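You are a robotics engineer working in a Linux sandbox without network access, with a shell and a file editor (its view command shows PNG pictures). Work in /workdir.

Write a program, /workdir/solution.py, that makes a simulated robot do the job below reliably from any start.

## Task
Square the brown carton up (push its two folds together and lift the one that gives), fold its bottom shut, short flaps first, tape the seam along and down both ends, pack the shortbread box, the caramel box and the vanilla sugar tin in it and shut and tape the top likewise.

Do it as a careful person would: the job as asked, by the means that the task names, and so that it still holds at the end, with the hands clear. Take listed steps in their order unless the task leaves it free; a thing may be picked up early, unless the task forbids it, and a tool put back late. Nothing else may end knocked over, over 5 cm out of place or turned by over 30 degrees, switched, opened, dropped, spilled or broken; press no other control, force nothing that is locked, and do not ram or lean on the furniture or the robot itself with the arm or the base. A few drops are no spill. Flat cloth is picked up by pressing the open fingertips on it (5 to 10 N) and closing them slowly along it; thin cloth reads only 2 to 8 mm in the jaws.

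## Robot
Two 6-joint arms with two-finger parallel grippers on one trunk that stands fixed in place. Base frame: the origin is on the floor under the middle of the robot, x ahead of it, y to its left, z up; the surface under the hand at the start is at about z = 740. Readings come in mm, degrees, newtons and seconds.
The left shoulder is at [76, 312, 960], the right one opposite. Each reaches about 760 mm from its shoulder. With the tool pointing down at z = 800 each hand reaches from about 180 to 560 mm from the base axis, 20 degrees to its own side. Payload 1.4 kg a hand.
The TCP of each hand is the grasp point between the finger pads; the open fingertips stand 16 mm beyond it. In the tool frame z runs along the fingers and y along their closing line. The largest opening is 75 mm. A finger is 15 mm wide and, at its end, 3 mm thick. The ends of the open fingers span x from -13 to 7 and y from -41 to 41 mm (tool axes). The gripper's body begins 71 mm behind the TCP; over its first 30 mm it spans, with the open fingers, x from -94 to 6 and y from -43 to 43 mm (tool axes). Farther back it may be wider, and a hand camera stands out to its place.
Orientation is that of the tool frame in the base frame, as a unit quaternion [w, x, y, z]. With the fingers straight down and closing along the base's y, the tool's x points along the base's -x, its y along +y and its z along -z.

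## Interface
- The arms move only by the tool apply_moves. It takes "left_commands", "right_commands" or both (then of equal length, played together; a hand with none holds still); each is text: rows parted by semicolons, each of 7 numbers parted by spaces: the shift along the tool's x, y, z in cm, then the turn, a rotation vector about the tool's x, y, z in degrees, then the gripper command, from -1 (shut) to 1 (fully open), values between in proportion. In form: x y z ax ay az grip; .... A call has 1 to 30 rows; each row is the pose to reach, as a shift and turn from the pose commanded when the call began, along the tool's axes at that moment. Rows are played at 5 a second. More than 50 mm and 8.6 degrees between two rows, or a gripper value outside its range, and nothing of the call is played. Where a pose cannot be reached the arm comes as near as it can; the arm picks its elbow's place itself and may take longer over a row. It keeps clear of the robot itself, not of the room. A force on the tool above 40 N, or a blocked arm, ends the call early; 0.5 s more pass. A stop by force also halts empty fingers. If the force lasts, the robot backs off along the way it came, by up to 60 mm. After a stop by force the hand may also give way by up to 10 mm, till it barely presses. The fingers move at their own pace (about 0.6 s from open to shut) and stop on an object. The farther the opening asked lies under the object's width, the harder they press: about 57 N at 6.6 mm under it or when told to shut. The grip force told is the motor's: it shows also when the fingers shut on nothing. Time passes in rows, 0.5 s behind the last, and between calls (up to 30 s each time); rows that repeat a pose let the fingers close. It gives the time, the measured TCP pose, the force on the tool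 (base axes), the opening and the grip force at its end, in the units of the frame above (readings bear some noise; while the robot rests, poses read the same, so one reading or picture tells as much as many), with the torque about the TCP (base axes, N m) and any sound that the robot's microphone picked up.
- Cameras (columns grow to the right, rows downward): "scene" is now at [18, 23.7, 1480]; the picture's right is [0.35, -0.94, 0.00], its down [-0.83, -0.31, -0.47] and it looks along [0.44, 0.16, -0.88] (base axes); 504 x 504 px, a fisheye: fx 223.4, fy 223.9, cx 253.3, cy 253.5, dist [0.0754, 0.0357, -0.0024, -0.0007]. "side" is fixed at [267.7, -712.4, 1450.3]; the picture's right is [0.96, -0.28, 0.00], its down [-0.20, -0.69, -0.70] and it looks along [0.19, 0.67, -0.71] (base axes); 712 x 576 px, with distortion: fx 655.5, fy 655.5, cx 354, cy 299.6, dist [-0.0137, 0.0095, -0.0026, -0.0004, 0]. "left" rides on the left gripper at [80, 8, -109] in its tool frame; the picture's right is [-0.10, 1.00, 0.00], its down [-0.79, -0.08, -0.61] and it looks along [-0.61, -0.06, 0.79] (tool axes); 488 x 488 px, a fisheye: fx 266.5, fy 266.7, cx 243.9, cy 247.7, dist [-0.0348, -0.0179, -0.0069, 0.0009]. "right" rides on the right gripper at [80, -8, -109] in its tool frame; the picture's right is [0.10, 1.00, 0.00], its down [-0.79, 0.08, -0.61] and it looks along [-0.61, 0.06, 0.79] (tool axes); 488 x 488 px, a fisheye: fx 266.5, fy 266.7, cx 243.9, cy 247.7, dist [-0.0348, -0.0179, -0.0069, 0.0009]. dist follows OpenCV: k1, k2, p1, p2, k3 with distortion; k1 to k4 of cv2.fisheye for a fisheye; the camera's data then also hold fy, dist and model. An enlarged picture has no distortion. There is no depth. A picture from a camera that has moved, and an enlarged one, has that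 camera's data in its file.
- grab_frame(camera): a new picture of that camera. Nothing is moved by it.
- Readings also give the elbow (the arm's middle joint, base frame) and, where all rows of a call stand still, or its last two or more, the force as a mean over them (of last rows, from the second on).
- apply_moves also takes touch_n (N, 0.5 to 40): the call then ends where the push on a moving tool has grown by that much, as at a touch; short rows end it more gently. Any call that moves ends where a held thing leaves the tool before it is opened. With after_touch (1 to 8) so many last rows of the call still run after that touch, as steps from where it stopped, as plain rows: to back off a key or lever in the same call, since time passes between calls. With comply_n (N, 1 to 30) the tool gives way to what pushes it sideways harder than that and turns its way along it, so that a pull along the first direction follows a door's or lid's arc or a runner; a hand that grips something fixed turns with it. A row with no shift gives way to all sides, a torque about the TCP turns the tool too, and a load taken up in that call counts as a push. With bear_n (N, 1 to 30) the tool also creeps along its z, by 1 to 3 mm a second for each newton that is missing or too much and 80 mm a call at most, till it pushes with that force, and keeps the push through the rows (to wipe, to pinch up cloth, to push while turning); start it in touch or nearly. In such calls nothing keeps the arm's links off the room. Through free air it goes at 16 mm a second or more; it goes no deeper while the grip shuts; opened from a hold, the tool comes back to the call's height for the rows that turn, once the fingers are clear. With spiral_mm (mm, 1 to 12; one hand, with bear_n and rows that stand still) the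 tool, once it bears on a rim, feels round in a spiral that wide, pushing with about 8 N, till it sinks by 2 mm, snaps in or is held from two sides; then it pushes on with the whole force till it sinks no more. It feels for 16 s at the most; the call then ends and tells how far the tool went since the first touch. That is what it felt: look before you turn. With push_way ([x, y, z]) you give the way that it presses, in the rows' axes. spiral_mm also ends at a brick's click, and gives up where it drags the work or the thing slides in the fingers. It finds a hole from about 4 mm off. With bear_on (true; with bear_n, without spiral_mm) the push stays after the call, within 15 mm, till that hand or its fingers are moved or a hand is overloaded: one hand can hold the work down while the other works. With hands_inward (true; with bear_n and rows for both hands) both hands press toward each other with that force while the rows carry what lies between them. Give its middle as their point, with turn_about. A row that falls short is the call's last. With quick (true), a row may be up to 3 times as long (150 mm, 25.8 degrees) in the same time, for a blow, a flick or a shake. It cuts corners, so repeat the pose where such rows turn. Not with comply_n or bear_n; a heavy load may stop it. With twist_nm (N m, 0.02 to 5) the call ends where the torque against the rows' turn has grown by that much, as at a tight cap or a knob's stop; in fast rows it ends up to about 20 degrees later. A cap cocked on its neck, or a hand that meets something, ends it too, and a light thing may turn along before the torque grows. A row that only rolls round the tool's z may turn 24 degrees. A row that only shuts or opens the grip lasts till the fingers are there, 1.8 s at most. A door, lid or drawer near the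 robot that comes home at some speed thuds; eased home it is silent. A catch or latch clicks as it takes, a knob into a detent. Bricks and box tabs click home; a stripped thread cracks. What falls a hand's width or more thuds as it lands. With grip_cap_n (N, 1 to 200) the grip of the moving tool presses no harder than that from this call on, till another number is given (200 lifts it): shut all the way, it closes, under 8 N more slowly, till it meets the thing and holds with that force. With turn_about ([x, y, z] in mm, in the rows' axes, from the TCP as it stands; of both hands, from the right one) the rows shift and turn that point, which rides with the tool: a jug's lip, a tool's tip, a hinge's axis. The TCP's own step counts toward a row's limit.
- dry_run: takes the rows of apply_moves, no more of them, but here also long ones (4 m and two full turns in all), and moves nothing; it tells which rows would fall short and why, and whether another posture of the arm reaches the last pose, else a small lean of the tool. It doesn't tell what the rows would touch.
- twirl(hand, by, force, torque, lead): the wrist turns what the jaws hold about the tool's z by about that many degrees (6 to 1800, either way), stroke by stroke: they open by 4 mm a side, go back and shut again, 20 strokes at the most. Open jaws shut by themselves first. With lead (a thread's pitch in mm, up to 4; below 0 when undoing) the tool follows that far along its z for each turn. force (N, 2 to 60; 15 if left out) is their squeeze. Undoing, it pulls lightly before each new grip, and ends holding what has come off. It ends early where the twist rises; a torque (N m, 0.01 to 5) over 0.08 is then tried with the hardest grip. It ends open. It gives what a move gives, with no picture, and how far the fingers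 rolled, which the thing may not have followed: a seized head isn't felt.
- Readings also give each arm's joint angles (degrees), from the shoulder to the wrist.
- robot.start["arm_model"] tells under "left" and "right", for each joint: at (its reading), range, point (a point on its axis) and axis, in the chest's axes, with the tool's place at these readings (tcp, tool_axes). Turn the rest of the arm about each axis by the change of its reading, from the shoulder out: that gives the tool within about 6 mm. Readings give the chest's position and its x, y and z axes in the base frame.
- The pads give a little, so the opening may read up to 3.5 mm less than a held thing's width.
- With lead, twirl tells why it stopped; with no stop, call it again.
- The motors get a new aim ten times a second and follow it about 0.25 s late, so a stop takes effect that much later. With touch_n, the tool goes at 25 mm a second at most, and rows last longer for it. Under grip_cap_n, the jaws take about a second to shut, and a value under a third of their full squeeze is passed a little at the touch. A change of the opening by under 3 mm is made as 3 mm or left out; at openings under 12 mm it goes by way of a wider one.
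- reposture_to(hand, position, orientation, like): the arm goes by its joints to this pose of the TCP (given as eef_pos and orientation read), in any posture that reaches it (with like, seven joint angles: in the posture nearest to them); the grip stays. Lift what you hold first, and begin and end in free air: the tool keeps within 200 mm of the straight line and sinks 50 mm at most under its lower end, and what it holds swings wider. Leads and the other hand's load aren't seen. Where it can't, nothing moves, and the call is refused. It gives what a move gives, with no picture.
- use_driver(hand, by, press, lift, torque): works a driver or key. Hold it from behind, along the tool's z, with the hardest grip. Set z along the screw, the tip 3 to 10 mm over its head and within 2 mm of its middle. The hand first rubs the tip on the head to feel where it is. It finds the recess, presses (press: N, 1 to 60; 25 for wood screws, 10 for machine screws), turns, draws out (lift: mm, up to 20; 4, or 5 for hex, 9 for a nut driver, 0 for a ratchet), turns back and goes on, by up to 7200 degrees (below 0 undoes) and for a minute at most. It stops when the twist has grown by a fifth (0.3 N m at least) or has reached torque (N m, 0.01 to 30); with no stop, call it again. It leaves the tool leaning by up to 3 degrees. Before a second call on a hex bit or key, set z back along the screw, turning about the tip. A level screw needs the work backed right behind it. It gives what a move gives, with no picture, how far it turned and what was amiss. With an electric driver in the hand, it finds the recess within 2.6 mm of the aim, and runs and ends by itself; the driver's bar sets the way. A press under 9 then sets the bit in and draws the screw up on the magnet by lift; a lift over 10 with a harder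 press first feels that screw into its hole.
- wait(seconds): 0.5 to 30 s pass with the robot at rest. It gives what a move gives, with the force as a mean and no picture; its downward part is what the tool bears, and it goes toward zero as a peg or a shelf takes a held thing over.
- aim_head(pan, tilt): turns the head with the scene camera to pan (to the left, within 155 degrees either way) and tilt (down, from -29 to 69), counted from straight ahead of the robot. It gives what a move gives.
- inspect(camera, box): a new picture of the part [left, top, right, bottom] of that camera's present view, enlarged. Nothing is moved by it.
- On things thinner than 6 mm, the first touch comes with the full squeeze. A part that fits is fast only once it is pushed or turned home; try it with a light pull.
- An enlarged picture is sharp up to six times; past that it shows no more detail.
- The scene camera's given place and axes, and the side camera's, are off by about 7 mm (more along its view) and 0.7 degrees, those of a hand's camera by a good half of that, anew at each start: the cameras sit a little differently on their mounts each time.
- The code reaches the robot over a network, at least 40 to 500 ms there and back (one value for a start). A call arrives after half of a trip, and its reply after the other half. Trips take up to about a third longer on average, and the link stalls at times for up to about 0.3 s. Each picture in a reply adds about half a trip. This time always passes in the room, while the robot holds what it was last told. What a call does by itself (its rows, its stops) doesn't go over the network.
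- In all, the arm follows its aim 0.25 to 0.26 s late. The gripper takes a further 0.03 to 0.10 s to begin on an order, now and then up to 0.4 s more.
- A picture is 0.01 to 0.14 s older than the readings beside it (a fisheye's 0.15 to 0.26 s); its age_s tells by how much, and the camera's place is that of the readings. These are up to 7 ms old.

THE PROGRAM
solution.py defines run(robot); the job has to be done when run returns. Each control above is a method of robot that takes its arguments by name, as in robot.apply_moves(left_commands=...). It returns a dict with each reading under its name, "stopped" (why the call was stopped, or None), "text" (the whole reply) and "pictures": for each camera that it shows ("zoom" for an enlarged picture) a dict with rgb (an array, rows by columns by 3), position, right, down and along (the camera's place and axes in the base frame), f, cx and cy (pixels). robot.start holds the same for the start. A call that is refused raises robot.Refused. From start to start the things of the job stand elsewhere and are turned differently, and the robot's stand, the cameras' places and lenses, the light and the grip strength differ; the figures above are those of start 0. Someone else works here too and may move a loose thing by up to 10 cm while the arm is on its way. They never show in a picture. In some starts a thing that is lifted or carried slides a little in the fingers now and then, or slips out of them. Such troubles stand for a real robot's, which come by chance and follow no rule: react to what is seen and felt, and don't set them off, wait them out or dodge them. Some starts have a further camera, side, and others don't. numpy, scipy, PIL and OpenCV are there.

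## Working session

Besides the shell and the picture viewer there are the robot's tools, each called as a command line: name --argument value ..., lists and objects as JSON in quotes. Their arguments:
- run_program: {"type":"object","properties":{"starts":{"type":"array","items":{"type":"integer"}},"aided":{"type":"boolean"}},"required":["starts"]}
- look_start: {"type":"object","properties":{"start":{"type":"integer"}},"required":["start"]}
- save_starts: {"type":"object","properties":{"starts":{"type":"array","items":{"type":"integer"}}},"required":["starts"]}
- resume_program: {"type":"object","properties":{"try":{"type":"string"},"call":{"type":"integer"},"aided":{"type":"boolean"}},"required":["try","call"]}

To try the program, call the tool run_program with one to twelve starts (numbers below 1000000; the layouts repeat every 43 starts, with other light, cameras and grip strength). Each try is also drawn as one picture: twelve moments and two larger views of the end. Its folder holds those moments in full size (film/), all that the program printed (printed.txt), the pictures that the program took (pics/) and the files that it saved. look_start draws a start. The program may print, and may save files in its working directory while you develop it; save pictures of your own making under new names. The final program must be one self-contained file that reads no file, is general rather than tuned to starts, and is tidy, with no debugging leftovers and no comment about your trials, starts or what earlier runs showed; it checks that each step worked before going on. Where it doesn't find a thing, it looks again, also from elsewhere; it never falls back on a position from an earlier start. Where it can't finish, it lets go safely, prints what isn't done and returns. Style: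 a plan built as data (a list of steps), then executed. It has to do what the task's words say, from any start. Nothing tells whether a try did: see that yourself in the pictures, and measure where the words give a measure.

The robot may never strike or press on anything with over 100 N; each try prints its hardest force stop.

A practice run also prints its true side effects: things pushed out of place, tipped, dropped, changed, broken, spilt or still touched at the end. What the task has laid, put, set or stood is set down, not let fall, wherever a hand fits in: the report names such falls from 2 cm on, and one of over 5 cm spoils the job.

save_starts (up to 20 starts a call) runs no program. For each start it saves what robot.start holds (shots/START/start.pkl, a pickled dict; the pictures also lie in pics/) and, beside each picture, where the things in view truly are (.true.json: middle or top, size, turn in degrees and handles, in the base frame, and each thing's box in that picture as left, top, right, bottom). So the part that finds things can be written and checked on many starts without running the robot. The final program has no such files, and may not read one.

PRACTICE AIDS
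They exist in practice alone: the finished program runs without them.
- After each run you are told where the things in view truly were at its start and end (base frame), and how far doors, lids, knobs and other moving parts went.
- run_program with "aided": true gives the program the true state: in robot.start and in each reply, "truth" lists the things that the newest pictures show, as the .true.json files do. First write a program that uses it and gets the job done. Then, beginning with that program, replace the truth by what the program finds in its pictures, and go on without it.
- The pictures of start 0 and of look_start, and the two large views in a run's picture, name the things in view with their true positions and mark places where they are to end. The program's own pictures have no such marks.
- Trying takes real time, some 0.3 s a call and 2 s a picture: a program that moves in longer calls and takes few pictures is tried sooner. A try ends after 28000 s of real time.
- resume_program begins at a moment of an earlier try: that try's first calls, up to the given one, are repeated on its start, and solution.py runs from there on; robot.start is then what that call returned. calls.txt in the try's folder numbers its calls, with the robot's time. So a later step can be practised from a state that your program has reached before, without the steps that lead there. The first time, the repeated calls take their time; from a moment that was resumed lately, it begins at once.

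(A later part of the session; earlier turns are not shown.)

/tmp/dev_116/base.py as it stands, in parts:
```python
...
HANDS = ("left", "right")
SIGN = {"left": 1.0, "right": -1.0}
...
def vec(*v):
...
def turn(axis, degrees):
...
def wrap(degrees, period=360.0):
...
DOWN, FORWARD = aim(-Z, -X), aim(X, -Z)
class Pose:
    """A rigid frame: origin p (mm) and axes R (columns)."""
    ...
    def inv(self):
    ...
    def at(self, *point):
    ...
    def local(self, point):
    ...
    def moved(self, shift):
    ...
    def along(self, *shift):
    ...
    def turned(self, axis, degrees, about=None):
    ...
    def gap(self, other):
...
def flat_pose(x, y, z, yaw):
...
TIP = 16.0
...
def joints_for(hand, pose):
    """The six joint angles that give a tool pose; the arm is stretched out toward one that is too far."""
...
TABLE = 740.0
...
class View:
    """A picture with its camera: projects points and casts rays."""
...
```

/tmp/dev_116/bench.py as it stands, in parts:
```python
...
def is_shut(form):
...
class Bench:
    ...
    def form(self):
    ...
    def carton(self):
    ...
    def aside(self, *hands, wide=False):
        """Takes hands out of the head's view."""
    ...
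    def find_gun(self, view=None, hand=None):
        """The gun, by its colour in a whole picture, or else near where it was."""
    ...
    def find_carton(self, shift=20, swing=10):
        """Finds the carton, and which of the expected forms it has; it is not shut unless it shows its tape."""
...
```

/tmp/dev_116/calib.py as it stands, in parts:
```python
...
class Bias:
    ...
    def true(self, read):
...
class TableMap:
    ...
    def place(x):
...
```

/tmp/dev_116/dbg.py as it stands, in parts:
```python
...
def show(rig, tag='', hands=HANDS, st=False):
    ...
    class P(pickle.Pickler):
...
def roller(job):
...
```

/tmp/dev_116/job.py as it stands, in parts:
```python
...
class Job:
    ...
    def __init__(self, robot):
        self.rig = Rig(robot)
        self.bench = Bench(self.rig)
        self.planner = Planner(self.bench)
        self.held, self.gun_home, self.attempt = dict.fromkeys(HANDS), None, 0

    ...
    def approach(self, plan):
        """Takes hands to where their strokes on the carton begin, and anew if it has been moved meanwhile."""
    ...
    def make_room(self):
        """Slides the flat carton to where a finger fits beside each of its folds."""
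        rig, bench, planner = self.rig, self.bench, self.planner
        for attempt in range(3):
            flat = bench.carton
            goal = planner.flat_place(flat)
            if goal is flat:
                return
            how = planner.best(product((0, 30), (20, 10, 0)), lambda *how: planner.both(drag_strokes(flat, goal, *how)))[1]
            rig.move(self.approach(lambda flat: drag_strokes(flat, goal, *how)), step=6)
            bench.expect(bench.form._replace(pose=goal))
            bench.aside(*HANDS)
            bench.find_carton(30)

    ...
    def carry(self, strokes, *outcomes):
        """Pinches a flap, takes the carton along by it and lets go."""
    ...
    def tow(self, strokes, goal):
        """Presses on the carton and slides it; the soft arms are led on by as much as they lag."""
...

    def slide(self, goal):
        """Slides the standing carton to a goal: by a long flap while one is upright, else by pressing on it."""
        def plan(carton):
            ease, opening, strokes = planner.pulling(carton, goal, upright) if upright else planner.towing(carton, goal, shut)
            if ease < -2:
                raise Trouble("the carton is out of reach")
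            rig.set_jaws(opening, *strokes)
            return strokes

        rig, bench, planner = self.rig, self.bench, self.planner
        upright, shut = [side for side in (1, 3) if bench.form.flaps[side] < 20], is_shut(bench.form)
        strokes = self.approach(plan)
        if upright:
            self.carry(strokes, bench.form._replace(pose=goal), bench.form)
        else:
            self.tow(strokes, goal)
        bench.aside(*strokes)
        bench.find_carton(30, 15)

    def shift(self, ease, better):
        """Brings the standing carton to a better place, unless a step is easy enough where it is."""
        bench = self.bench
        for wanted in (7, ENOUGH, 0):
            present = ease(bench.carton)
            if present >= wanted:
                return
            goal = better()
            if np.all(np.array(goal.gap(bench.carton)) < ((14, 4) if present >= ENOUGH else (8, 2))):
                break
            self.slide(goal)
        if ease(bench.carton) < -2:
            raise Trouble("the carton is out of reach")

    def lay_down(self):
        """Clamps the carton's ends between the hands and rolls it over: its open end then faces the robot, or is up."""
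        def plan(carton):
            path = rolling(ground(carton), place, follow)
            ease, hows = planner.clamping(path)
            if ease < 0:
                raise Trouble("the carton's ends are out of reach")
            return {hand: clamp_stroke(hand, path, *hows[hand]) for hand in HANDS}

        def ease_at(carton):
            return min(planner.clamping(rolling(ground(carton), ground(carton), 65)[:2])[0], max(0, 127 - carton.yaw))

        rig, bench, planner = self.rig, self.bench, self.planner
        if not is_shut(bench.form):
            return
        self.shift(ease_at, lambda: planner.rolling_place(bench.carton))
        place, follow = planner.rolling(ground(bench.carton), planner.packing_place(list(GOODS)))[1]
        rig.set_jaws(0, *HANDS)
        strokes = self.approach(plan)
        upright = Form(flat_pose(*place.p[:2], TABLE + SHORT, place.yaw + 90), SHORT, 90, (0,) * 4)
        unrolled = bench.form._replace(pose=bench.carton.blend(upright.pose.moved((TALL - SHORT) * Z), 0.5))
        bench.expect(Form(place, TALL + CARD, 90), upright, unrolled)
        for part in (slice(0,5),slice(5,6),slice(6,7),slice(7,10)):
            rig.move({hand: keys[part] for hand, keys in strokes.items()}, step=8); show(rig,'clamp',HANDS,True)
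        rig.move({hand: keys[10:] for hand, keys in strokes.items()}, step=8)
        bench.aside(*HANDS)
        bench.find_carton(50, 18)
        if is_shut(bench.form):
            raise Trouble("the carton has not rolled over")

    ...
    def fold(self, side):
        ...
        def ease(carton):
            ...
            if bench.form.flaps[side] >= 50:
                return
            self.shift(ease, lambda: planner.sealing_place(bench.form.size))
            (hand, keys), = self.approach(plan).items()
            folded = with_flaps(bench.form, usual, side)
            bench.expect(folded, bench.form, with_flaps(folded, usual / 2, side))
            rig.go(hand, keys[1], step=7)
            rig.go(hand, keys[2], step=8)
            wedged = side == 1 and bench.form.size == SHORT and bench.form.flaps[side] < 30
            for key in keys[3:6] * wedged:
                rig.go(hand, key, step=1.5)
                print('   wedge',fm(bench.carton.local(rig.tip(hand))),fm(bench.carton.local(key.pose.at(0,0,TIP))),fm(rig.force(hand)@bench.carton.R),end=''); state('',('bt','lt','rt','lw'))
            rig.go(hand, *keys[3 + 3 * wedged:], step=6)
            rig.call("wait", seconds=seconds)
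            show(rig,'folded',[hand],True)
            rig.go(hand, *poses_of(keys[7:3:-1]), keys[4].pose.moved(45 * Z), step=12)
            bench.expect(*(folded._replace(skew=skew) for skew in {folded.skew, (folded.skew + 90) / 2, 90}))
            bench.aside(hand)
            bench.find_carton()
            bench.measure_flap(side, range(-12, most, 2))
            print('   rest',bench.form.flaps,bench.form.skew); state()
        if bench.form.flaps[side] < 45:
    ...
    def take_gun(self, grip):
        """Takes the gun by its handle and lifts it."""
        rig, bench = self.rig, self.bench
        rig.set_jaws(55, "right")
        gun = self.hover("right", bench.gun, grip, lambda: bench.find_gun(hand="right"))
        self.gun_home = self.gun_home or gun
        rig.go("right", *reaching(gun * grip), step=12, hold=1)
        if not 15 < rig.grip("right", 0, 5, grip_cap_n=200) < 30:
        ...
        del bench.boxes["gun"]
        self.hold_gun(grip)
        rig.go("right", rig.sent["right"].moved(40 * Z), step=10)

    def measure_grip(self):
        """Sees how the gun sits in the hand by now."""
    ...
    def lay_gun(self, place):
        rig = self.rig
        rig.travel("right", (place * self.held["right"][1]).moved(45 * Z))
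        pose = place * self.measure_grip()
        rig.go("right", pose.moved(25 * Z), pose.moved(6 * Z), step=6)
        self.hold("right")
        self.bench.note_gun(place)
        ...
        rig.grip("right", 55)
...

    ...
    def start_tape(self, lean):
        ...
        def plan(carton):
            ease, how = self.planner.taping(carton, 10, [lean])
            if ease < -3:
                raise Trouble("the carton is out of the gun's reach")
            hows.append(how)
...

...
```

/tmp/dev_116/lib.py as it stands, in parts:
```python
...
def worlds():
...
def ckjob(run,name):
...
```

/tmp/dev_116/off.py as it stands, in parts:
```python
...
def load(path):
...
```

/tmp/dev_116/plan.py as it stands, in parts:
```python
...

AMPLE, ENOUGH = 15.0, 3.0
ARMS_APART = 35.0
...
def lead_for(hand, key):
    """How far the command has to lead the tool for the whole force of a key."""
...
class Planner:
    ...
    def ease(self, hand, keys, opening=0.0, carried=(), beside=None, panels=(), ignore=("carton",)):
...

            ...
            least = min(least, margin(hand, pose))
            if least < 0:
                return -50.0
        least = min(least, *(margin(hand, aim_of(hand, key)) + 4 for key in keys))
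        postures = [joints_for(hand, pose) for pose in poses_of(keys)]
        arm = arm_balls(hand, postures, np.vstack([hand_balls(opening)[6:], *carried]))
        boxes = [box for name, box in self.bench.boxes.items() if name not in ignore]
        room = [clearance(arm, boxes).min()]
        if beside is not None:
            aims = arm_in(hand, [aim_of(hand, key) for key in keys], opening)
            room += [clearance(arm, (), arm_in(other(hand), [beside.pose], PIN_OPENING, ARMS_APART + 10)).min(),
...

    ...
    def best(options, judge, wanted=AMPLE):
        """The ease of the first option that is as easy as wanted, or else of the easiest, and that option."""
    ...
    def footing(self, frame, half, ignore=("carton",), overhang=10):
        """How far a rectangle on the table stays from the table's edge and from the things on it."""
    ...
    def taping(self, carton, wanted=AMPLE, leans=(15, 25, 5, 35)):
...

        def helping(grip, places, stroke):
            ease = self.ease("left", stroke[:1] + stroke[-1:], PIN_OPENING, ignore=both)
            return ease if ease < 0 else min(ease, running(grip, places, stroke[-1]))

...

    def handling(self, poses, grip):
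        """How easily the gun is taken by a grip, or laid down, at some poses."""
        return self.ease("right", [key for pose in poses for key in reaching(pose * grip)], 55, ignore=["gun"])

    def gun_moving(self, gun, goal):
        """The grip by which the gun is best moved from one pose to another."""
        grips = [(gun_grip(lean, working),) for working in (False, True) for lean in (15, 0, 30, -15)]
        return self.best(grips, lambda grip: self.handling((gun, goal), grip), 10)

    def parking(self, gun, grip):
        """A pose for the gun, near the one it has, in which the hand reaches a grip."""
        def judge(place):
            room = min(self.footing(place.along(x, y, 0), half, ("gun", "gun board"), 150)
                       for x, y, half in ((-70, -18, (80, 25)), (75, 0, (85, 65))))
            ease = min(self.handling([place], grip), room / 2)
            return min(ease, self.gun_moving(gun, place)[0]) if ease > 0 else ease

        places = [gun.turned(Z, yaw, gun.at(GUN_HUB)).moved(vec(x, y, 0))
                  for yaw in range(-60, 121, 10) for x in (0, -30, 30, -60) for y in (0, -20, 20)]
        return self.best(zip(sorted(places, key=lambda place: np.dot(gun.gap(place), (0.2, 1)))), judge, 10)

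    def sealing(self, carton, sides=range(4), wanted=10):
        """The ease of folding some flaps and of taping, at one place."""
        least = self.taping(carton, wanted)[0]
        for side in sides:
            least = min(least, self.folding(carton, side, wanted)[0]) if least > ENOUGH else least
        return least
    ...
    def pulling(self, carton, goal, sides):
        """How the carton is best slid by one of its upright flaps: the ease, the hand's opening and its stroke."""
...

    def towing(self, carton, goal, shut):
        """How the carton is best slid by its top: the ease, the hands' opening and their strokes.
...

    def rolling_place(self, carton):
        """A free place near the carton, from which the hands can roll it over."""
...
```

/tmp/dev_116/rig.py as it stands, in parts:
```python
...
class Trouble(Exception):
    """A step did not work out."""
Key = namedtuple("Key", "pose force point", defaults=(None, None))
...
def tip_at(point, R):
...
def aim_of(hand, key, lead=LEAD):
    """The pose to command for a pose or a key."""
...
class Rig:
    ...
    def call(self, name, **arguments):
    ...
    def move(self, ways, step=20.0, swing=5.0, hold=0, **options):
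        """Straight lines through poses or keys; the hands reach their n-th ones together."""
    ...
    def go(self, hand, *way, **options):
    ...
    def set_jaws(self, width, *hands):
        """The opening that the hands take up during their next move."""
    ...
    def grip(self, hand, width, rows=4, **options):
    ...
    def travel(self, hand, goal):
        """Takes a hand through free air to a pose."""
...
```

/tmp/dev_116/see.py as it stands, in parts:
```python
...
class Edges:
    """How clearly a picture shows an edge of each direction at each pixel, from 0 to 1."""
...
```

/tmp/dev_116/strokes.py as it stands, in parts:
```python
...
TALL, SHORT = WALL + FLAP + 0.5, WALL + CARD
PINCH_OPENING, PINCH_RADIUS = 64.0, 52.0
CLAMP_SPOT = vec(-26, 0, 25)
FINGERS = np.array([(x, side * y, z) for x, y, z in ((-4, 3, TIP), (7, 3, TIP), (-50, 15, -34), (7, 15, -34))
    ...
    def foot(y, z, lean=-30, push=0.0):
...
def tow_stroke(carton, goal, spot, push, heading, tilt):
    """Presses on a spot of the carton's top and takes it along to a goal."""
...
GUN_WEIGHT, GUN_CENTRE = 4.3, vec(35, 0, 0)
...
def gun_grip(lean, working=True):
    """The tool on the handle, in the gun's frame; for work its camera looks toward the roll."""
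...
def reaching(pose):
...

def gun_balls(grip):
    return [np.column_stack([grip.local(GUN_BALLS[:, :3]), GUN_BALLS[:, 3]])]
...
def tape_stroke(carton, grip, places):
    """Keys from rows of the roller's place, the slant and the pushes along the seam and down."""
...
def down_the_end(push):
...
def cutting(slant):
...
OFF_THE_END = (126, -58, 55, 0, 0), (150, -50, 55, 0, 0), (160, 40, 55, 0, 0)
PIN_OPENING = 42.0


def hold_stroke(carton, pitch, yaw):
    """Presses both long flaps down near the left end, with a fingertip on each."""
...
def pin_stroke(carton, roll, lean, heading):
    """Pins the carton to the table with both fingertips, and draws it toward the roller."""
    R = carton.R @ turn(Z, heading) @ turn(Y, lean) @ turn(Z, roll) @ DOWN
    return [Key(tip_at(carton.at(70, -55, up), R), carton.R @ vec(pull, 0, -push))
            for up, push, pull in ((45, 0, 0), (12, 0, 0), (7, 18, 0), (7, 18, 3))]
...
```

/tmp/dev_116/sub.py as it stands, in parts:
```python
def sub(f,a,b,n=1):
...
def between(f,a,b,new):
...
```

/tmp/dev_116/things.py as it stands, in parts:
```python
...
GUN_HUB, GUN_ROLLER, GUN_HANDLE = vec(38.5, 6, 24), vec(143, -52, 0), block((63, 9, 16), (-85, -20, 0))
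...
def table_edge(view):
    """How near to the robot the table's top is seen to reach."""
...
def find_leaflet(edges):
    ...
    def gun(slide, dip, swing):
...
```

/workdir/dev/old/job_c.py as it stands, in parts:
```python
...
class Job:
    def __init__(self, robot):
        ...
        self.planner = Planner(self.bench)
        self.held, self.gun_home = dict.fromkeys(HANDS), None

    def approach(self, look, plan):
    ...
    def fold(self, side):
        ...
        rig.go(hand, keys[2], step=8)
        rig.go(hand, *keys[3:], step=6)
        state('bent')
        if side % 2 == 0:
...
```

```bash
cd /workdir/dev; cat > t.py <<'E'
from lib import *
def pin(carton, x, roll, lean, heading):
    R = carton.R @ turn(Z, heading) @ turn(Y, lean) @ turn(Z, roll) @ DOWN
    return [Key(tip_at(carton.at(x, -50, up), R), carton.R @ vec(pull, 0, -push)) for up, push, pull in ((45, 0, 0), (12, 0, 0), (7, 18, 0), (7, 18, 4))]
for run,pose,lean,H in (('116_start12',(472,-155,137),15,TALL),('116_start12',(440,-140,132),15,TALL),('116_start95',(362,-242,134),5,TALL),('116_start12',(460,-160,130),15,SHORT)):
    job=ckjob(run,'11'); P=job.planner; C=flat_pose(*pose[:2],TABLE+H,pose[2]); grip=gun_grip(lean); last=down_the_end(7)+cutting(57)[1:]
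    print(run,pose)
    for x in (0,25,50):
     for roll,ln in ((0,45),(0,60),(180,45),(180,60),(180,72)):
        row=[]
        for hd in (-25,-40,-55,-70):
            st=pin(C,x,roll,ln,hd); both=('carton','gun')
            e1=P.ease('left',st[:1]+st[-1:],PIN_OPENING,ignore=both)
            e2=P.ease('right',tape_stroke(C,grip,last),22,gun_balls(grip),st[-1],ignore=both) if e1>-40 else -50
            k=st[2]; L=lead_for('left',k) if e1>-40 else 0
            row.append('%3.0f %3.0f L%3.0f'%(e1,e2,L) if e1>-40 else ' '*12)
        if ''.join(row).strip(): print('%2d %4d %2d | '%(x,roll,ln)+' | '.join(row))
E
python3 t.py
```

```text
116_start12 (472, -155, 137)
 0  180 45 |  10  -5 L148 |              |              |             
 0  180 60 |  15  -4 L176 |  15  10 L157 |              |             
 0  180 72 |  15  -4 L190 |  15  14 L165 |  15  14 L143 |             
25    0 45 |              |              |   0  15 L137 |             
25  180 45 |  15  -5 L143 |  10   2 L130 |              |             
25  180 60 |  15  -6 L170 |  15   8 L150 |  15  12 L131 |             
25  180 72 |  15  -1 L183 |  15   9 L157 |  15  15 L136 |             
50    0 45 |              |              |   1  15 L131 |             
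50  180 45 |  15 -10 L139 |  15  -2 L126 |              |             
50  180 60 |  15  -6 L165 |  15   1 L144 |  15   9 L125 |             
50  180 72 |  15  -3 L176 |  15   5 L150 |  15  14 L129 |             
116_start12 (440, -140, 132)
 0    0 45 |              |              |   6  -4 L133 |             
 0    0 60 |              |              |   2   1 L139 |             
 0  180 45 |  15 -10 L140 |   6 -22 L126 |              |             
 0  180 60 |  15 -11 L164 |  15   2 L144 |   7 -12 L126 |             
 0  180 72 |  15  -8 L175 |  15   6 L149 |  15  -2 L131 |             
25    0 45 |              |              |   7  -1 L126 |             
25    0 60 |              |              |   4   5 L132 |             
25  180 45 |  15  -6 L135 |  15  -7 L121 |              |             
25  180 60 |  15  -9 L158 |  15   5 L138 |  15  -4 L120 |             
25  180 72 |  15  -9 L168 |  15   9 L142 |  15   6 L124 |             
50    0 45 |              |              |   9   8 L120 |             
50    0 60 |              |              |   6  12 L125 |             
50  180 45 |  15 -10 L130 |  15  -2 L116 |  14 -10 L102 |             
50  180 60 |  15  -9 L153 |  15   1 L132 |  15   8 L114 |             
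50  180 72 |  15  -9 L161 |  15   5 L135 |  15  14 L117 |             
116_start95 (362, -242, 134)
 0    0 60 |              |              |              |   2   6 L146
 0  180 45 |  15   2 L154 |   6   6 L144 |              |             
 0  180 60 |  15  -3 L186 |  15   6 L170 |  15   6 L150 |             
 0  180 72 |  15   1 L203 |  15   6 L181 |  15   6 L156 |  11   6 L137
25    0 45 |              |              |              |   3   6 L133
25    0 60 |              |              |              |   3   6 L139
25  180 45 |  15  -5 L150 |  15   6 L140 |   3   6 L126 |             
25  180 60 |  15  -6 L181 |  15   6 L164 |  15   6 L144 |   3   6 L126
25  180 72 |  15   0 L197 |  15   6 L175 |  15   6 L149 |  15   6 L131
50    0 45 |              |              |              |   7   6 L127
50    0 60 |              |              |              |   3   6 L133
50  180 45 |  15 -10 L145 |  15  -2 L136 |  15   2 L122 |             
50  180 60 |  15  -6 L176 |  15   1 L159 |  15   6 L139 |  15   6 L121
50  180 72 |  15  -3 L192 |  15   5 L169 |  15   6 L143 |  15   6 L125
116_start12 (460, -160, 130)
 0    0 60 |              |              |   4  -2 L148 |             
 0  180 45 |  15  -2 L151 |   2 -21 L137 |              |             
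 0  180 60 |  15 -10 L173 |  15   6 L153 |              |             
 0  180 72 |  15 -10 L182 |  15   6 L157 |  15  -5 L140 |             
25    0 45 |              |              |   9  -3 L135 |             
25    0 60 |              |              |   6   3 L140 |             
25  180 45 |  15  -5 L145 |  15   1 L131 |              |             
25  180 60 |  15  -9 L166 |  15   7 L146 |  15  -3 L129 |             
25  180 72 |  15  -7 L174 |  15   9 L149 |  15   7 L132 |             
50    0 45 |              |              |  10   9 L128 |             
50    0 60 |              |              |   8  12 L132 |             
50  180 45 |  15 -10 L140 |  15  -2 L126 |  10  -5 L111 |             
50  180 60 |  15 -10 L159 |  15   1 L139 |  15   9 L122 |             
50  180 72 |  15  -7 L165 |  15   5 L140 |  15  14 L125 |             
```

```bash
cd /workdir/dev; cat > t.py <<'E'
from lib import *
np.set_printoptions(precision=2,suppress=True)
C=flat_pose(472,-155,TABLE+TALL,137)
def comp(hand,k):
    pt=k.pose.at(0,0,TIP) if k.point is None else k.point; loc=k.pose.local(pt)
    return np.array([(aim_of(hand,Key(k.pose,C.R@f*0.1,k.point)).at(loc)-pt)@C.R*10 for f in np.eye(3)]).T
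for how in ((180,60,-55),(0,60,-70),(180,72,-55),(0,45,-55)):
    k=pin_stroke(C,*how)[3]; M=comp('left',k); K=np.linalg.inv(M); d=(aim_of('left',k).at(0,0,TIP)-k.pose.at(0,0,TIP))@C.R
    print(how,np.round(joints_for('left',k.pose)),'lead',d,'F',K@d); print(np.hstack([M,K]))
k=tape_stroke(C,gun_grip(15),down_the_end(7))[2]; M=comp('right',k); print('roller'); print(np.hstack([M,np.linalg.inv(M)]))
E
python3 t.py; grep -n "def torques" -A14 base.py
```

```text
(180, 60, -55) [ 29.  40.  74.  34.  36. -52.] lead [ 57.36  -6.79 -87.52] F [  7.94  -1.68 -10.11]
[[ 4.4   1.58 -2.48  0.35 -0.11  0.15]
 [ 1.58  6.16  0.89 -0.11  0.2  -0.07]
 [-2.48  0.89  6.56  0.15 -0.07  0.22]]
(0, 60, -70) [23. 65. 45. 71. 30. 91.] lead [ 30.96 -10.24 -99.27] F [ 10.56  -1.91 -12.45]
[[ 1.89  0.57 -0.97  0.6  -0.1   0.09]
 [ 0.56  4.16  0.66 -0.1   0.26 -0.04]
 [-0.97  0.67  7.05  0.09 -0.04  0.16]]
(180, 72, -55) [ 26.  38.  87.  11.  26. -43.] lead [ 47.97  -1.79 -91.96] F [  9.04  -2.03 -10.86]
[[ 3.44  1.84 -1.9   0.46 -0.16  0.14]
 [ 1.84  5.7   0.63 -0.16  0.24 -0.07]
 [-1.9   0.63  6.77  0.14 -0.07  0.19]]
(0, 45, -55) [ 26.  44.  74.  45.  48. 115.] lead [ 49.54  -9.83 -91.91] F [  9.2   -1.93 -10.1 ]
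[[ 3.36  1.18 -2.07  0.43 -0.12  0.14]
 [ 1.18  5.38  1.02 -0.12  0.23 -0.07]
 [-2.07  1.02  7.02  0.14 -0.07  0.19]]
roller
[[ 9.05 -6.03 -1.73  0.5   0.49  0.32]
 [-6.02  7.83 -2.64  0.49  0.63  0.37]
 [-1.71 -2.64  6.75  0.32  0.37  0.38]]
173:def torques(hand, q, force, point):
174-    """The joint torques (N m) with which a point of the tool exerts a force."""
175-    points, axes, _ = arm_chain(hand, q)
176-    return np.cross(axes, point - points) @ force / 1000
177-
178-
179-def pressing(hand, pose, force, point, lead=LEAD):
180-    """The command under which the soft arm rests at a pose while a point of it exerts a force.
181-
182-    The command leads the tool by a limited way only, or the arm would count as blocked.
183-    """
184-    q = joints_for(hand, pose)
185-    give = np.degrees(torques(hand, q, force, point) / STIFFNESS)
186-    return tool_at(hand, q + give * lead / max(lead, pose.gap(tool_at(hand, q + give))[0]))
187-
```

```bash
cd /workdir/runs; grep -h "plan sealing_place\|plan towing\|plan pulling\|tow lag\|^tow\|see carton\|^== " 116_start95/printed.txt | awk '/^== (17|18|19|20|21|22|23) /{on=1} on' | cut -c1-125 | grep -B2 -A6 "towing\|pulling" | head -90; echo; grep -h "plan sealing_place\|plan towing\|plan pulling\|tow lag\|^tow\|see carton\|^== " 116_start12/printed.txt | awk '/^== 11.*\[1\]/{on=1} on' | cut -c1-160 | head -14
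```

```text
== 21 fold the top's near long flap [0] call 458 t 1204 cpu 90
  plan sealing_place [375.0 -230.0 844.0 | x -0.53 0.85 0.00]
  plan pulling ('12', 64.0, ['right'])
  see carton (440 -171 100) sc 0.35 sk90  err (-2.1 0.5 2.3)
  see carton (379 -217 124) sc 0.27 sk90  err (-0.7 1.8 0.1)
  plan sealing_place [375.0 -230.0 844.0 | x -0.53 0.85 0.00]
  plan pulling ('12', 64.0, ['right'])
  see carton (380 -217 124) sc 0.31 sk90  err (0.0 2.4 0.7)
  see carton (377 -221 125) sc 0.31 sk90  err (-0.8 1.5 0.2)
  plan sealing_place [375.0 -230.0 844.0 | x -0.53 0.85 0.00]
  plan pulling ('11', 64.0, ['right'])
  see carton (378 -221 125) sc 0.30 sk90  err (-0.2 2.3 0.6)
  see carton (377 -222 124) sc 0.29 sk90  err (-0.3 1.9 -0.4)
  see carton (377 -221 124) sc 0.30 sk90  err (-0.9 2.5 -0.4)
  see carton (382 -223 125) sc 0.36 sk90  err (-0.5 1.9 -0.1)
== 22 fold the top's far long flap [0] call 494 t 1325 cpu 108
  plan sealing_place [375.0 -230.0 844.0 | x -0.53 0.85 0.00]
  plan pulling ('9', 64.0, ['right'])
  see carton (381 -222 125) sc 0.38 sk90  err (-1.1 2.5 -0.1)
  see carton (382 -223 125) sc 0.35 sk90  err (-0.5 1.9 -0.3)
  plan sealing_place [375.0 -230.0 844.0 | x -0.53 0.85 0.00]
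  plan pulling ('9', 64.0, ['right'])
  see carton (381 -223 125) sc 0.35 sk90  err (-1.2 2.1 -0.1)
  see carton (381 -223 125) sc 0.35 sk90  err (-1.5 2.1 -0.0)
  see carton (382 -224 125) sc 0.36 sk90  err (-0.9 1.5 -0.0)
  see carton (379 -223 125) sc 0.36 sk90  err (-1.6 2.6 -0.0)
== 23 tape the top along and down both ends [0] call 522 t 1422 cpu 121
  plan sealing_place [375.0 -230.0 844.0 | x -0.53 0.85 0.00]
  plan towing ('8', 64.0, ['right'])
  see carton (380 -223 125) sc 0.38 sk90  err (-0.9 2.6 -0.3)
   tow lag ['(-3 -3 0)']
tow     R(377 -227 846) F(1 3 7) o64.0 <> c(445 -182 792) y-55 t90 bb=90 fb=90 lb=90 rb=90 bt=87 ft=87 lt=90 rt=90 lw=91 
  see carton (380 -223 125) sc 0.39 sk90  err (-0.9 2.6 -0.3)
  plan sealing_place [375.0 -230.0 844.0 | x -0.53 0.85 0.00]
  plan towing ('8', 64.0, ['right'])
  see carton (380 -223 125) sc 0.38 sk90  err (-0.9 2.6 -0.3)
   tow lag ['(-3 -3 0)']
tow     R(377 -227 847) F(2 4 8) o64.0 <> c(445 -182 792) y-55 t90 bb=90 fb=90 lb=90 rb=90 bt=86 ft=86 lt=90 rt=90 lw=91 
  see carton (380 -223 125) sc 0.40 sk90  err (-0.9 2.6 -0.3)
  plan sealing_place [375.0 -230.0 844.0 | x -0.53 0.85 0.00]
  plan towing ('8', 64.0, ['right'])
  see carton (380 -223 125) sc 0.38 sk90  err (-0.9 2.6 -0.3)
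   tow lag ['(-4 -4 0)']
tow     R(377 -227 847) F(3 4 8) o64.2 <> c(445 -182 792) y-55 t90 bb=90 fb=90 lb=90 rb=90 bt=87 ft=86 lt=90 rt=90 lw=91 
   tow lag ['(-3 -4 0)']
tow     R(377 -227 846) F(3 3 8) o64.0 <> c(445 -182 792) y-55 t90 bb=90 fb=90 lb=90 rb=90 bt=88 ft=86 lt=90 rt=90 lw=91 
   tow lag ['(-2 -2 0)']

== 11 tape the bottom along and down both ends [1] call 271 t 718 cpu 46
== 12 roll it on to its side [0] call 271 t 718 cpu 46
  plan towing ('13', 0, ['left', 'right'])
  see carton (501 -211 147) sc 0.50 sk90  err (-0.9 0.1 -0.3)
  plan towing ('15', 0, ['left', 'right'])
  see carton (500 -210 147) sc 0.51 sk90  err (-1.5 0.7 -0.3)
   tow lag ['(3 0 0)', '(33 -5 0)']
tow     L(440 -123 921) F(-0 0 8) R(405 -314 886) F(1 -0 0) <> c(457 -273 866) y-33 t90 bb=90 fb=90 lb=90 rb=92 lw=87 
   tow lag ['(1 -1 0)', '(24 0 0)']
tow     L(442 -122 921) F(-1 2 8) R(415 -319 886) F(-1 0 -1) <> c(457 -273 866) y-33 t90 bb=90 fb=90 lb=90 rb=92 lw=87 
   tow lag ['(1 -1 0)', '(13 1 0)']
tow     L(442 -122 922) F(-1 0 7) R(426 -319 886) F(-0 0 -0) <> c(457 -273 866) y-33 t90 bb=90 fb=90 lb=90 rb=92 lw=87 
  see carton (501 -210 147) sc 0.37 sk90  err (-0.9 -0.3 -0.3)
  plan towing ('15', 0, ['left', 'right'])
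```

```bash
cd /workdir/dev; cat things.py | sed -n 1,40p; grep -n "def blend" -A8 base.py; sed -n 1,16p base.py
```

```text
# ---------------------------------------------------------------- the things

BOARD_TOP = TABLE + 9.0
GOODS = {"shortbread box": (vec(130, 55, 40), (220, 25, 0.2)),
         "caramel box": (vec(100, 50, 35), (46, 10, 0.48)),
         "vanilla sugar tin": (vec(85, 55, 38), (148, 45, 0.15))}
PACKING = {"shortbread box": (16, 35), "caramel box": (3, -37), "vanilla sugar tin": (12, None)}
GOODS_WEIGHT, GOODS_SQUEEZE = 1.2, 28
RED = (342, 28, 0.36)
GOODS_BOARD, GUN_BOARD = vec(165, 300, 9), vec(350, 190, 9)
LEAFLET_WIDTH, LEAFLET_HEIGHT = 424.0, 305.0
FLAT_CARTON = Shape(wire=np.vstack(
    [line((x, a, 10), (x, b, 10)) for x in (-126, 126) for a, b in ((-260, -40), (-36, 111))]
    + [line((-126, y, 5), (126, y, 5)) for y in (-260, 111)]
    + [line((x, y, 10), (x + 75, y, 10), 4) for x in (-126, 51) for y in (-40, -36)]))
GUN_LEVEL = 29.0
GUN_HUB, GUN_ROLLER, GUN_HANDLE = vec(38.5, 6, 24), vec(143, -52, 0), block((63, 9, 16), (-85, -20, 0))
GUN_ROLL = np.vstack([ring(GUN_HUB, 37.5), ring(GUN_HUB, 54)])
GUN = Shape(GUN_HANDLE, np.vstack([GUN_ROLL, ring(GUN_ROLLER + 27 * Z, 11, 2), Shape(GUN_HANDLE).wire[::2]]))


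def coloured(rgb, colour):
    """Which pixels have a colour, given as its hue, the hue's tolerance and the least saturation."""
    hue, saturation, value = cv2.split(cv2.cvtColor(rgb.astype(np.float32) / 255, cv2.COLOR_RGB2HSV))
    return (np.abs(wrap(hue - colour[0])) < colour[1]) & (saturation > colour[2]) & (value > 0.12)


def share(view, points, colour):
    """The share of some points, as far as they can be seen, that have a colour."""
    seen = view.shows(points) & (view.sample(points, view.clear) > 0)
    return (coloured(view.sample(points), colour) & seen).sum() / max(seen.sum(), 0.3 * seen.size)


def top_share(view, pose, half, colour):
    return share(view, pose.at(level_grid((-half[0], half[0]), (-half[1], half[1]), half[2], 3)), colour)


def spot(view, colour, z):
95:    def blend(self, other, t):
96-        return Pose(self.p + t * (other.p - self.p), from_rotvec(t * rotvec(other.R @ self.R.T)) @ self.R)
97-
98-    def gap(self, other):
99-        return np.linalg.norm(other.p - self.p), np.linalg.norm(rotvec(other.R @ self.R.T))
100-
101-    @property
102-    def yaw(self):
103-        return math.degrees(math.atan2(self.R[1, 0], self.R[0, 0]))
import math
import re
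from collections import namedtuple
from itertools import islice, product

import cv2
import numpy as np
from scipy import ndimage, optimize
from scipy.spatial.distance import cdist
from scipy.spatial.transform import Rotation

X, Y, Z = np.eye(3)
HANDS = ("left", "right")
SIGN = {"left": 1.0, "right": -1.0}
```

```bash
cd /workdir/dev; cat > ed.py <<'E'
from sub import *
# taping
sub('plan.py','''            if least < 0:
                return least
            held, hold = self.best(product((60, 70, 50), (0, -20, 20)),
                                   lambda *how: helping(grip, first[::4], hold_stroke(carton, *how)), wanted)
            pinned, pin = self.best(product((0, 180), (60, 72), (-55, -40, -70)),
                                    lambda *how: helping(grip, last, pin_stroke(carton, *how)), wanted)
            hows[lean] = lean, hold, pin
            return min(least, held, pinned)
''','''            if least < BARELY - 3:
                return least
            held, hold = self.best(product((60, 70, 50), (0, -20, 20)),
                                   lambda *how: helping(grip, first[::4], hold_stroke(carton, *how)), min(wanted, least))
            pinned, pin = self.best(PINS, lambda *how: helping(grip, last, pin_stroke(carton, *how), how[0] / 22), min(wanted, least))
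            hows[lean] = lean, hold, pin
            return min(least, held, pinned)
''')
sub('plan.py','''        def helping(grip, places, stroke):
            ease = self.ease("left", stroke[:1] + stroke[-1:], PIN_OPENING, ignore=both)
''','''        def helping(grip, places, stroke, drawback=0.0):
            ease = self.ease("left", stroke[:1] + stroke[-1:], PIN_OPENING, ignore=both) - drawback
''')
sub('plan.py','AMPLE, ENOUGH = 15.0, 3.0','AMPLE, ENOUGH, BARELY = 15.0, 3.0, -2.0')
sub('strokes.py','''    """Pins the carton to the table with both fingertips, and draws it toward the roller."""
''','''    """Pins the carton to the table with both fingers, and draws it toward the roller; unrolled, they hold it best."""
''')
sub('strokes.py','carton.at(70, -55, up), R), carton.R @ vec(pull','carton.at(70 - roll / 10, -55, up), R), carton.R @ vec(pull')
sub('strokes.py','PIN_OPENING = 42.0\n','PIN_OPENING = 42.0\nPINS = [*product([0], (60, 72), (-70, -62, -55, -78)), *product([180], (60, 72), (-55, -70))]\n')
# gun
between('plan.py','    def handling(self, poses, grip):','    def sealing(self','''    def handling(self, poses, grip):
        """How easily the gun is taken by a grip and lifted, or laid down, at some poses."""
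        keys = [Key(key, force, key.at(grip.local(GUN_CENTRE))) for pose in poses
                for key, force in zip([pose * grip, *lifting(pose * grip)], (None, GUN_WEIGHT * Z, GUN_WEIGHT * Z))]
        return self.ease("right", keys, 55, ignore=["gun"])

    def gun_moving(self, gun, goal):
        """The grip by which the gun is best moved from one pose to another."""
        grips = [(gun_grip(lean, working),) for lean in (15, 0, 30, -15, 45) for working in (False, True)]
        return self.best(grips, lambda grip: self.handling((gun, goal), grip), 10)

    def parking(self, gun, grip):
        """A pose for the gun, near the one it has, in which the hand reaches a grip."""
        def judge(place):
            room = min(self.footing(place.along(x, y, 0), half, ("gun", "gun board"), 150)
                       for x, y, half in ((-70, -18, (80, 25)), (75, 0, (85, 65))))
            ease = min(self.handling([place], grip), room / 2)
            return min(ease, self.gun_moving(gun, place)[0]) if ease > 0 else ease

        board, half = self.bench.boxes["gun board"]
        places = [gun.turned(Z, yaw, gun.at(GUN_HUB)).moved(vec(x, y, 0))
                  for yaw in range(-60, 121, 10) for x in range(-150, 31, 30) for y in (0, -20, 20, 40)]
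        places = [place for place in places if np.all(np.abs(board.local(place.at(GUN_CENTRE))[:2]) < half[:2] - 25)] or places
        return self.best(zip(sorted(places, key=lambda place: np.dot(gun.gap(place), (0.2, 1)))), judge, 9)

''')
sub('strokes.py','''def gun_balls(grip):''','''def lifting(pose):
    return [pose.moved(18 * Z), reaching(pose)[0]]


def gun_balls(grip):''')
sub('job.py','''        rig.go("right", rig.sent["right"].moved(40 * Z), step=10)

    def measure_grip''','''        rig.go("right", *lifting(gun * grip), step=10)

    def measure_grip''')
sub('job.py','''        rig.travel("right", (place * self.held["right"][1]).moved(45 * Z))
        pose = place * self.measure_grip()
        rig.go("right", pose.moved(25 * Z), pose.moved(6 * Z), step=6)
''','''        rig.travel("right", lifting(place * self.held["right"][1])[1])
        pose = place * self.measure_grip()
        rig.go("right", lifting(pose)[0], pose.moved(6 * Z), step=6)
''')
sub('job.py','''        for attempt in range(3):
            if self.gun_home is None or np.all(np.array(self.bench.find_gun().gap(self.gun_home)) < (25, 15)):
''','''        for slack in ((20, 12), (30, 18), (38, 24)):
            if self.gun_home is None or np.all(np.array(self.bench.find_gun().gap(self.gun_home)) < slack):
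''')
# slides
between('plan.py','    def towing(self','    def rolling_place','''    def towing(self, carton, goal, shut, stalls):
        """How the carton is best slid by its top: the ease, the hands' opening and their strokes.

        Fingertips near opposite corners also turn it; else one hand presses on its middle, across the seam if that is open.
        Each time that the carton has not followed, the other way is taken and the push is harder.
        """
        def best_stroke(hands, spot, push, headings, tilts, opening):
            strokes = ((hand, tow_stroke(carton, goal, spot, push + 1.5 * min(stalls, 4), *how))
                       for how in product(headings, tilts) for hand in hands)
            return self.best(strokes, lambda hand, keys: self.ease(hand, keys, opening), 7)

        for x, y in ((88, -40), (88, 40), (60, 45), (60, -45)) if shut and stalls % 2 == 0 else ():
            (left, one), (right, another) = (
                best_stroke([hand], (x * s, y * s), 7, (-30 - 40 * s, -30, -30 - 80 * s), (25, 10, 40, -10), 0)
                for hand, s in SIGN.items())
            if min(left, right) > ENOUGH:
                return min(left, right), 0, dict([one, another])
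        ease, only = best_stroke(HANDS[::-1], (0, 0), 10, (0, -25, 25) if shut else (90, -90), (25, 10, 40, -10, 55), PINCH_OPENING)
        return ease, PINCH_OPENING, dict([only])

''')
between('job.py','    def slide(self, goal):','    def lay_down','''    def slide(self, goal):
        """Slides the standing carton to a goal: by a long flap while one is upright, else by pressing on it."""
        def plan(carton):
            aimed = goal.moved((goal.p - carton.p) * SLIDE_LAG / max(SLIDE_LAG, carton.gap(goal)[0]))
            ease, opening, strokes = (planner.pulling(carton, aimed, upright) if upright
                                      else planner.towing(carton, aimed, is_shut(bench.form), self.stalls))
            if ease < BARELY:
                raise Trouble("the carton is out of reach")
            rig.set_jaws(opening, *strokes)
            goals.append(aimed)
            return strokes

        def remaining():
            return np.dot(bench.carton.gap(goal), (1, 2))

        rig, bench, planner, goals = self.rig, self.bench, self.planner, []
        upright = [side for side in (1, 3) if bench.form.flaps[side] < 20]
        strokes, before = self.approach(plan), remaining()
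        self.stalls += 1
        if upright:
            self.carry(strokes, bench.form._replace(pose=goal), bench.form)
        else:
            self.tow(strokes, goals[-1])
        bench.aside(*strokes)
        bench.find_carton(30, 15)
        if remaining() < 0.7 * before:
            self.stalls = 0

    def shift(self, ease, better):
        """Brings the standing carton to a better place, unless a step is easy enough where it is."""
        bench = self.bench
        for wanted in (7, ENOUGH, 0):
            present = ease(bench.carton)
            if present >= wanted:
                return
            goal = better()
            if np.all(np.array(goal.gap(bench.carton)) < ((14, 4) if present >= ENOUGH else (8, 2))):
                break
            self.slide(goal)
        if ease(bench.carton) < BARELY:
            raise Trouble("the carton is out of reach")

''')
sub('job.py','self.held, self.gun_home, self.attempt = dict.fromkeys(HANDS), None, 0','self.held, self.gun_home = dict.fromkeys(HANDS), None\n        self.attempt = self.stalls = 0')
sub('strokes.py','CLAMP_SPOT = vec(-26, 0, 25)','CLAMP_SPOT = vec(-28, 0, 28)\nSLIDE_LAG = 6.0')
sub('job.py','''        for part in (slice(0,5),slice(5,6),slice(6,7),slice(7,10)):
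            rig.move({hand: keys[part] for hand, keys in strokes.items()}, step=8); show(rig,'clamp',HANDS,True)
        rig.move({hand: keys[10:] for hand, keys in strokes.items()}, step=8)
''','''        for first, last in ((0, 5), (5, 6), (6, 7), (7, 10), (10, 12)):
            rig.move({hand: keys[first:last] for hand, keys in strokes.items()}, step=8)
            show(rig,'clamp',HANDS,True)
''')
between('job.py','            wedged = side == 1','            rig.call("wait", seconds=seconds)','''            rig.go(hand, *keys[3:], step=6)
''')
sub('job.py','''            if ease < -3:
                raise Trouble("the carton is out of the gun's reach")''','''            if ease < BARELY - 3:
                raise Trouble("the carton is out of the gun's reach")''')
sub('job.py','''            if ease < -2:
                raise Trouble("the carton is out of reach")
            return {"right": keys}''','''            if ease < BARELY:
                raise Trouble("the carton is out of reach")
            return {"right": keys}''')
E
python3 ed.py; grep -n "wedge" job.py; cat sub.py; ls /workdir/shots | tr '\n' ' '; python3 - <<'E'
import json,glob
f=sorted(glob.glob('/workdir/shots/21/pics/*.true.json')); print(f)
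for t in json.load(open(f[2]))if isinstance(json.load(open(f[2])),list) else json.load(open(f[2])).get('things',[]): print(str(t)[:220])
E
```

```text
def sub(f,a,b,n=1):
    f='/workdir/dev/'+f; s=open(f).read(); assert s.count(a)>=1,(f,a); assert n==0 or s.count(a)==n,(f,a,s.count(a)); open(f,'w').write(s.replace(a,b))
def between(f,a,b,new):
    f='/workdir/dev/'+f; s=open(f).read(); assert s.count(a)==1,(a,s.count(a)); i=s.index(a); j=s.index(b,i+1); open(f,'w').write(s[:i]+new+s[j:])
0 1 10 11 12 13 14 15 16 17 18 19 2 20 21 22 23 24 25 26 27 28 29 3 30 4 5 6 7 8 9 ['/workdir/shots/21/pics/000_left.true.json', '/workdir/shots/21/pics/000_right.true.json', '/workdir/shots/21/pics/000_scene.true.json', '/workdir/shots/21/pics/000_side.true.json']
{'name': 'brown carton', 'centre': [304.0, -2.0, 742.0], 'size': [220.0, 101.0, 4.0], 'yaw': -86.0, 'tilt': 0, 'foot_top_z': [740.0, 743.0]}
{'name': 'shortbread box', 'centre': [382.0, 400.0, 769.0], 'size': [130.0, 55.0, 40.0], 'yaw': -147.0, 'tilt': 0, 'foot_top_z': [749.0, 789.0], 'box': [171, 191, 193, 229]}
{'name': 'brown carton inside', 'top': [260.0, -5.0, 818.0], 'size': [208.0, 138.0], 'yaw': -86.0}
{'name': 'caramel box', 'centre': [441.0, 313.0, 766.0], 'size': [100.0, 50.0, 35.0], 'yaw': -143.0, 'tilt': 0, 'foot_top_z': [749.0, 784.0], 'box': [200, 187, 219, 217]}
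{'name': 'vanilla sugar tin', 'centre': [493.0, 220.0, 768.0], 'size': [85.0, 55.0, 38.0], 'yaw': -139.0, 'tilt': 0, 'foot_top_z': [749.0, 787.0], 'box': [223, 184, 245, 209]}
{'name': 'brown carton left wall', 'centre': [301.0, 33.0, 748.0], 'moves': 'turns', 'axis': [-1.0, -0.07, 0.0], 'pivot': [307.0, -42.0, 749.0], 'now': 2.0, 'shut_open': [90.0, 0.0], 'box': [245, 238, 291, 270]}
{'name': 'brown carton left bottom flap', 'centre': [217.0, 27.0, 748.0], 'handles': [[189.0, 1.0, 749.0]], 'moves': 'turns', 'axis': [0.07, -1.0, 0.03], 'pivot': [255.0, 30.0, 748.0], 'now': 0.0, 'shut_open': [90.0, 0.0
{'name': 'brown carton front bottom flap', 'centre': [215.0, -9.0, 742.0], 'handles': [[183.0, 25.0, 742.0]], 'moves': 'turns', 'axis': [-0.07, 1.0, 0.0], 'pivot': [254.0, -6.0, 742.0], 'now': 0.0, 'shut_open': [90.0, 0.
{'name': 'brown carton left top flap', 'centre': [386.0, 39.0, 748.0], 'handles': [[416.0, 42.0, 748.0]], 'moves': 'turns', 'axis': [-0.07, 1.0, -0.03], 'pivot': [348.0, 37.0, 748.0], 'now': 0.0, 'shut_open': [90.0, 0.0]
{'name': 'brown carton front top flap', 'centre': [393.0, 5.0, 742.0], 'handles': [[422.0, 7.0, 742.0]], 'moves': 'turns', 'axis': [0.07, -1.0, 0.0], 'pivot': [355.0, 2.0, 742.0], 'now': 0.0, 'shut_open': [90.0, 0.0]}
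{'name': 'brown carton back wall', 'centre': [315.0, -151.0, 751.0], 'moves': 'turns', 'axis': [-1.0, -0.07, 0.0], 'pivot': [323.0, -261.0, 749.0], 'now': 178.0, 'shut_open': [90.0, 0.0], 'box': [288, 245, 352, 285]}
{'name': 'brown carton back bottom flap', 'centre': [227.0, -158.0, 751.0], 'handles': [[200.0, -196.0, 751.0]], 'moves': 'turns', 'axis': [0.07, -1.0, 0.0], 'pivot': [265.0, -155.0, 751.0], 'now': 0.0, 'shut_open': [90.
{'name': 'brown carton back top flap', 'centre': [404.0, -145.0, 751.0], 'handles': [[433.0, -143.0, 751.0]], 'moves': 'turns', 'axis': [-0.07, 1.0, 0.0], 'pivot': [366.0, -148.0, 751.0], 'now': 0.0, 'shut_open': [90.0, 
{'name': 'brown carton right wall', 'centre': [318.0, -187.0, 744.0], 'moves': 'turns', 'axis': [-1.0, -0.07, 0.0], 'pivot': [312.0, -112.0, 743.0], 'now': 2.0, 'shut_open': [90.0, 0.0]}
{'name': 'brown carton right bottom flap', 'centre': [233.0, -193.0, 744.0], 'handles': [[202.0, -171.0, 744.0]], 'moves': 'turns', 'axis': [-0.07, 1.0, -0.03], 'pivot': [271.0, -190.0, 744.0], 'now': -0.0, 'shut_open': 
{'name': 'brown carton right top flap', 'centre': [403.0, -180.0, 744.0], 'handles': [[432.0, -178.0, 744.0]], 'moves': 'turns', 'axis': [0.07, -1.0, 0.03], 'pivot': [364.0, -183.0, 744.0], 'now': -0.0, 'shut_open': [90.
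```

```bash
cd /workdir/dev; cat > t.py <<'E'
from lib import *
import json
W=worlds()
for n in range(31):
    T={}
    for f in glob.glob('/workdir/shots/%d/pics/*.true.json'%n):
        d=json.load(open(f))
        for t in (d if isinstance(d,list) else d.get('things',[])): T[t['name']]=t
    d=pickle.load(open('/workdir/shots/%d/start.pkl'%n,'rb')); v=View(d['pictures']['scene'])
    try: e=table_edge(v); sc,foot,lean=find_leaflet(Edges(v))
    except Exception as x: e=0; sc=0; foot=Pose(); lean=0
    g=T.get('red tape gun'); c=T['brown carton']
    print(n,'edge %.0f'%e,'leaf %.2f'%sc,np.round([*foot.p[:2],foot.yaw,lean]),'c',c['centre'][:2],wrap(c['yaw']+90,180),'gun',g and g['centre'][:2], [k for k in T if 'carton' not in k and 'box' not in k and 'tin' not in k and 'gun' not in k], ('W',round(W[n]['edge']),np.round((W[n]['boxes']['leaflet'][0].along(-20,0,-152.5)).p[:2]).tolist()) if n in W else '')
E
python3 t.py
```

```text
0 edge 248 leaf 0.60 [ 654. -196.   10.   30.] c [430.0, -99.0] -2.0 gun None [] ('W', 252, [654.0, -200.0])
1 edge 250 leaf 0.67 [684. -72.  13.  30.] c [507.0, -4.0] -9.0 gun [448.0, -440.0] ['sweets board', 'tape board'] ('W', 254, [683.0, -62.0])
2 edge 230 leaf 0.60 [ 610. -206.   -2.   39.] c [352.0, -149.0] -2.0 gun [343.0, -512.0] ['sweets board'] ('W', 190, [602.0, -208.0])Traceback (most recent call last):
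  File "/workdir/dev/t.py", line 12, in <module>
    g=T.get('red tape gun'); c=T['brown carton']
                               ~^^^^^^^^^^^^^^^^
KeyError: 'brown carton'
```

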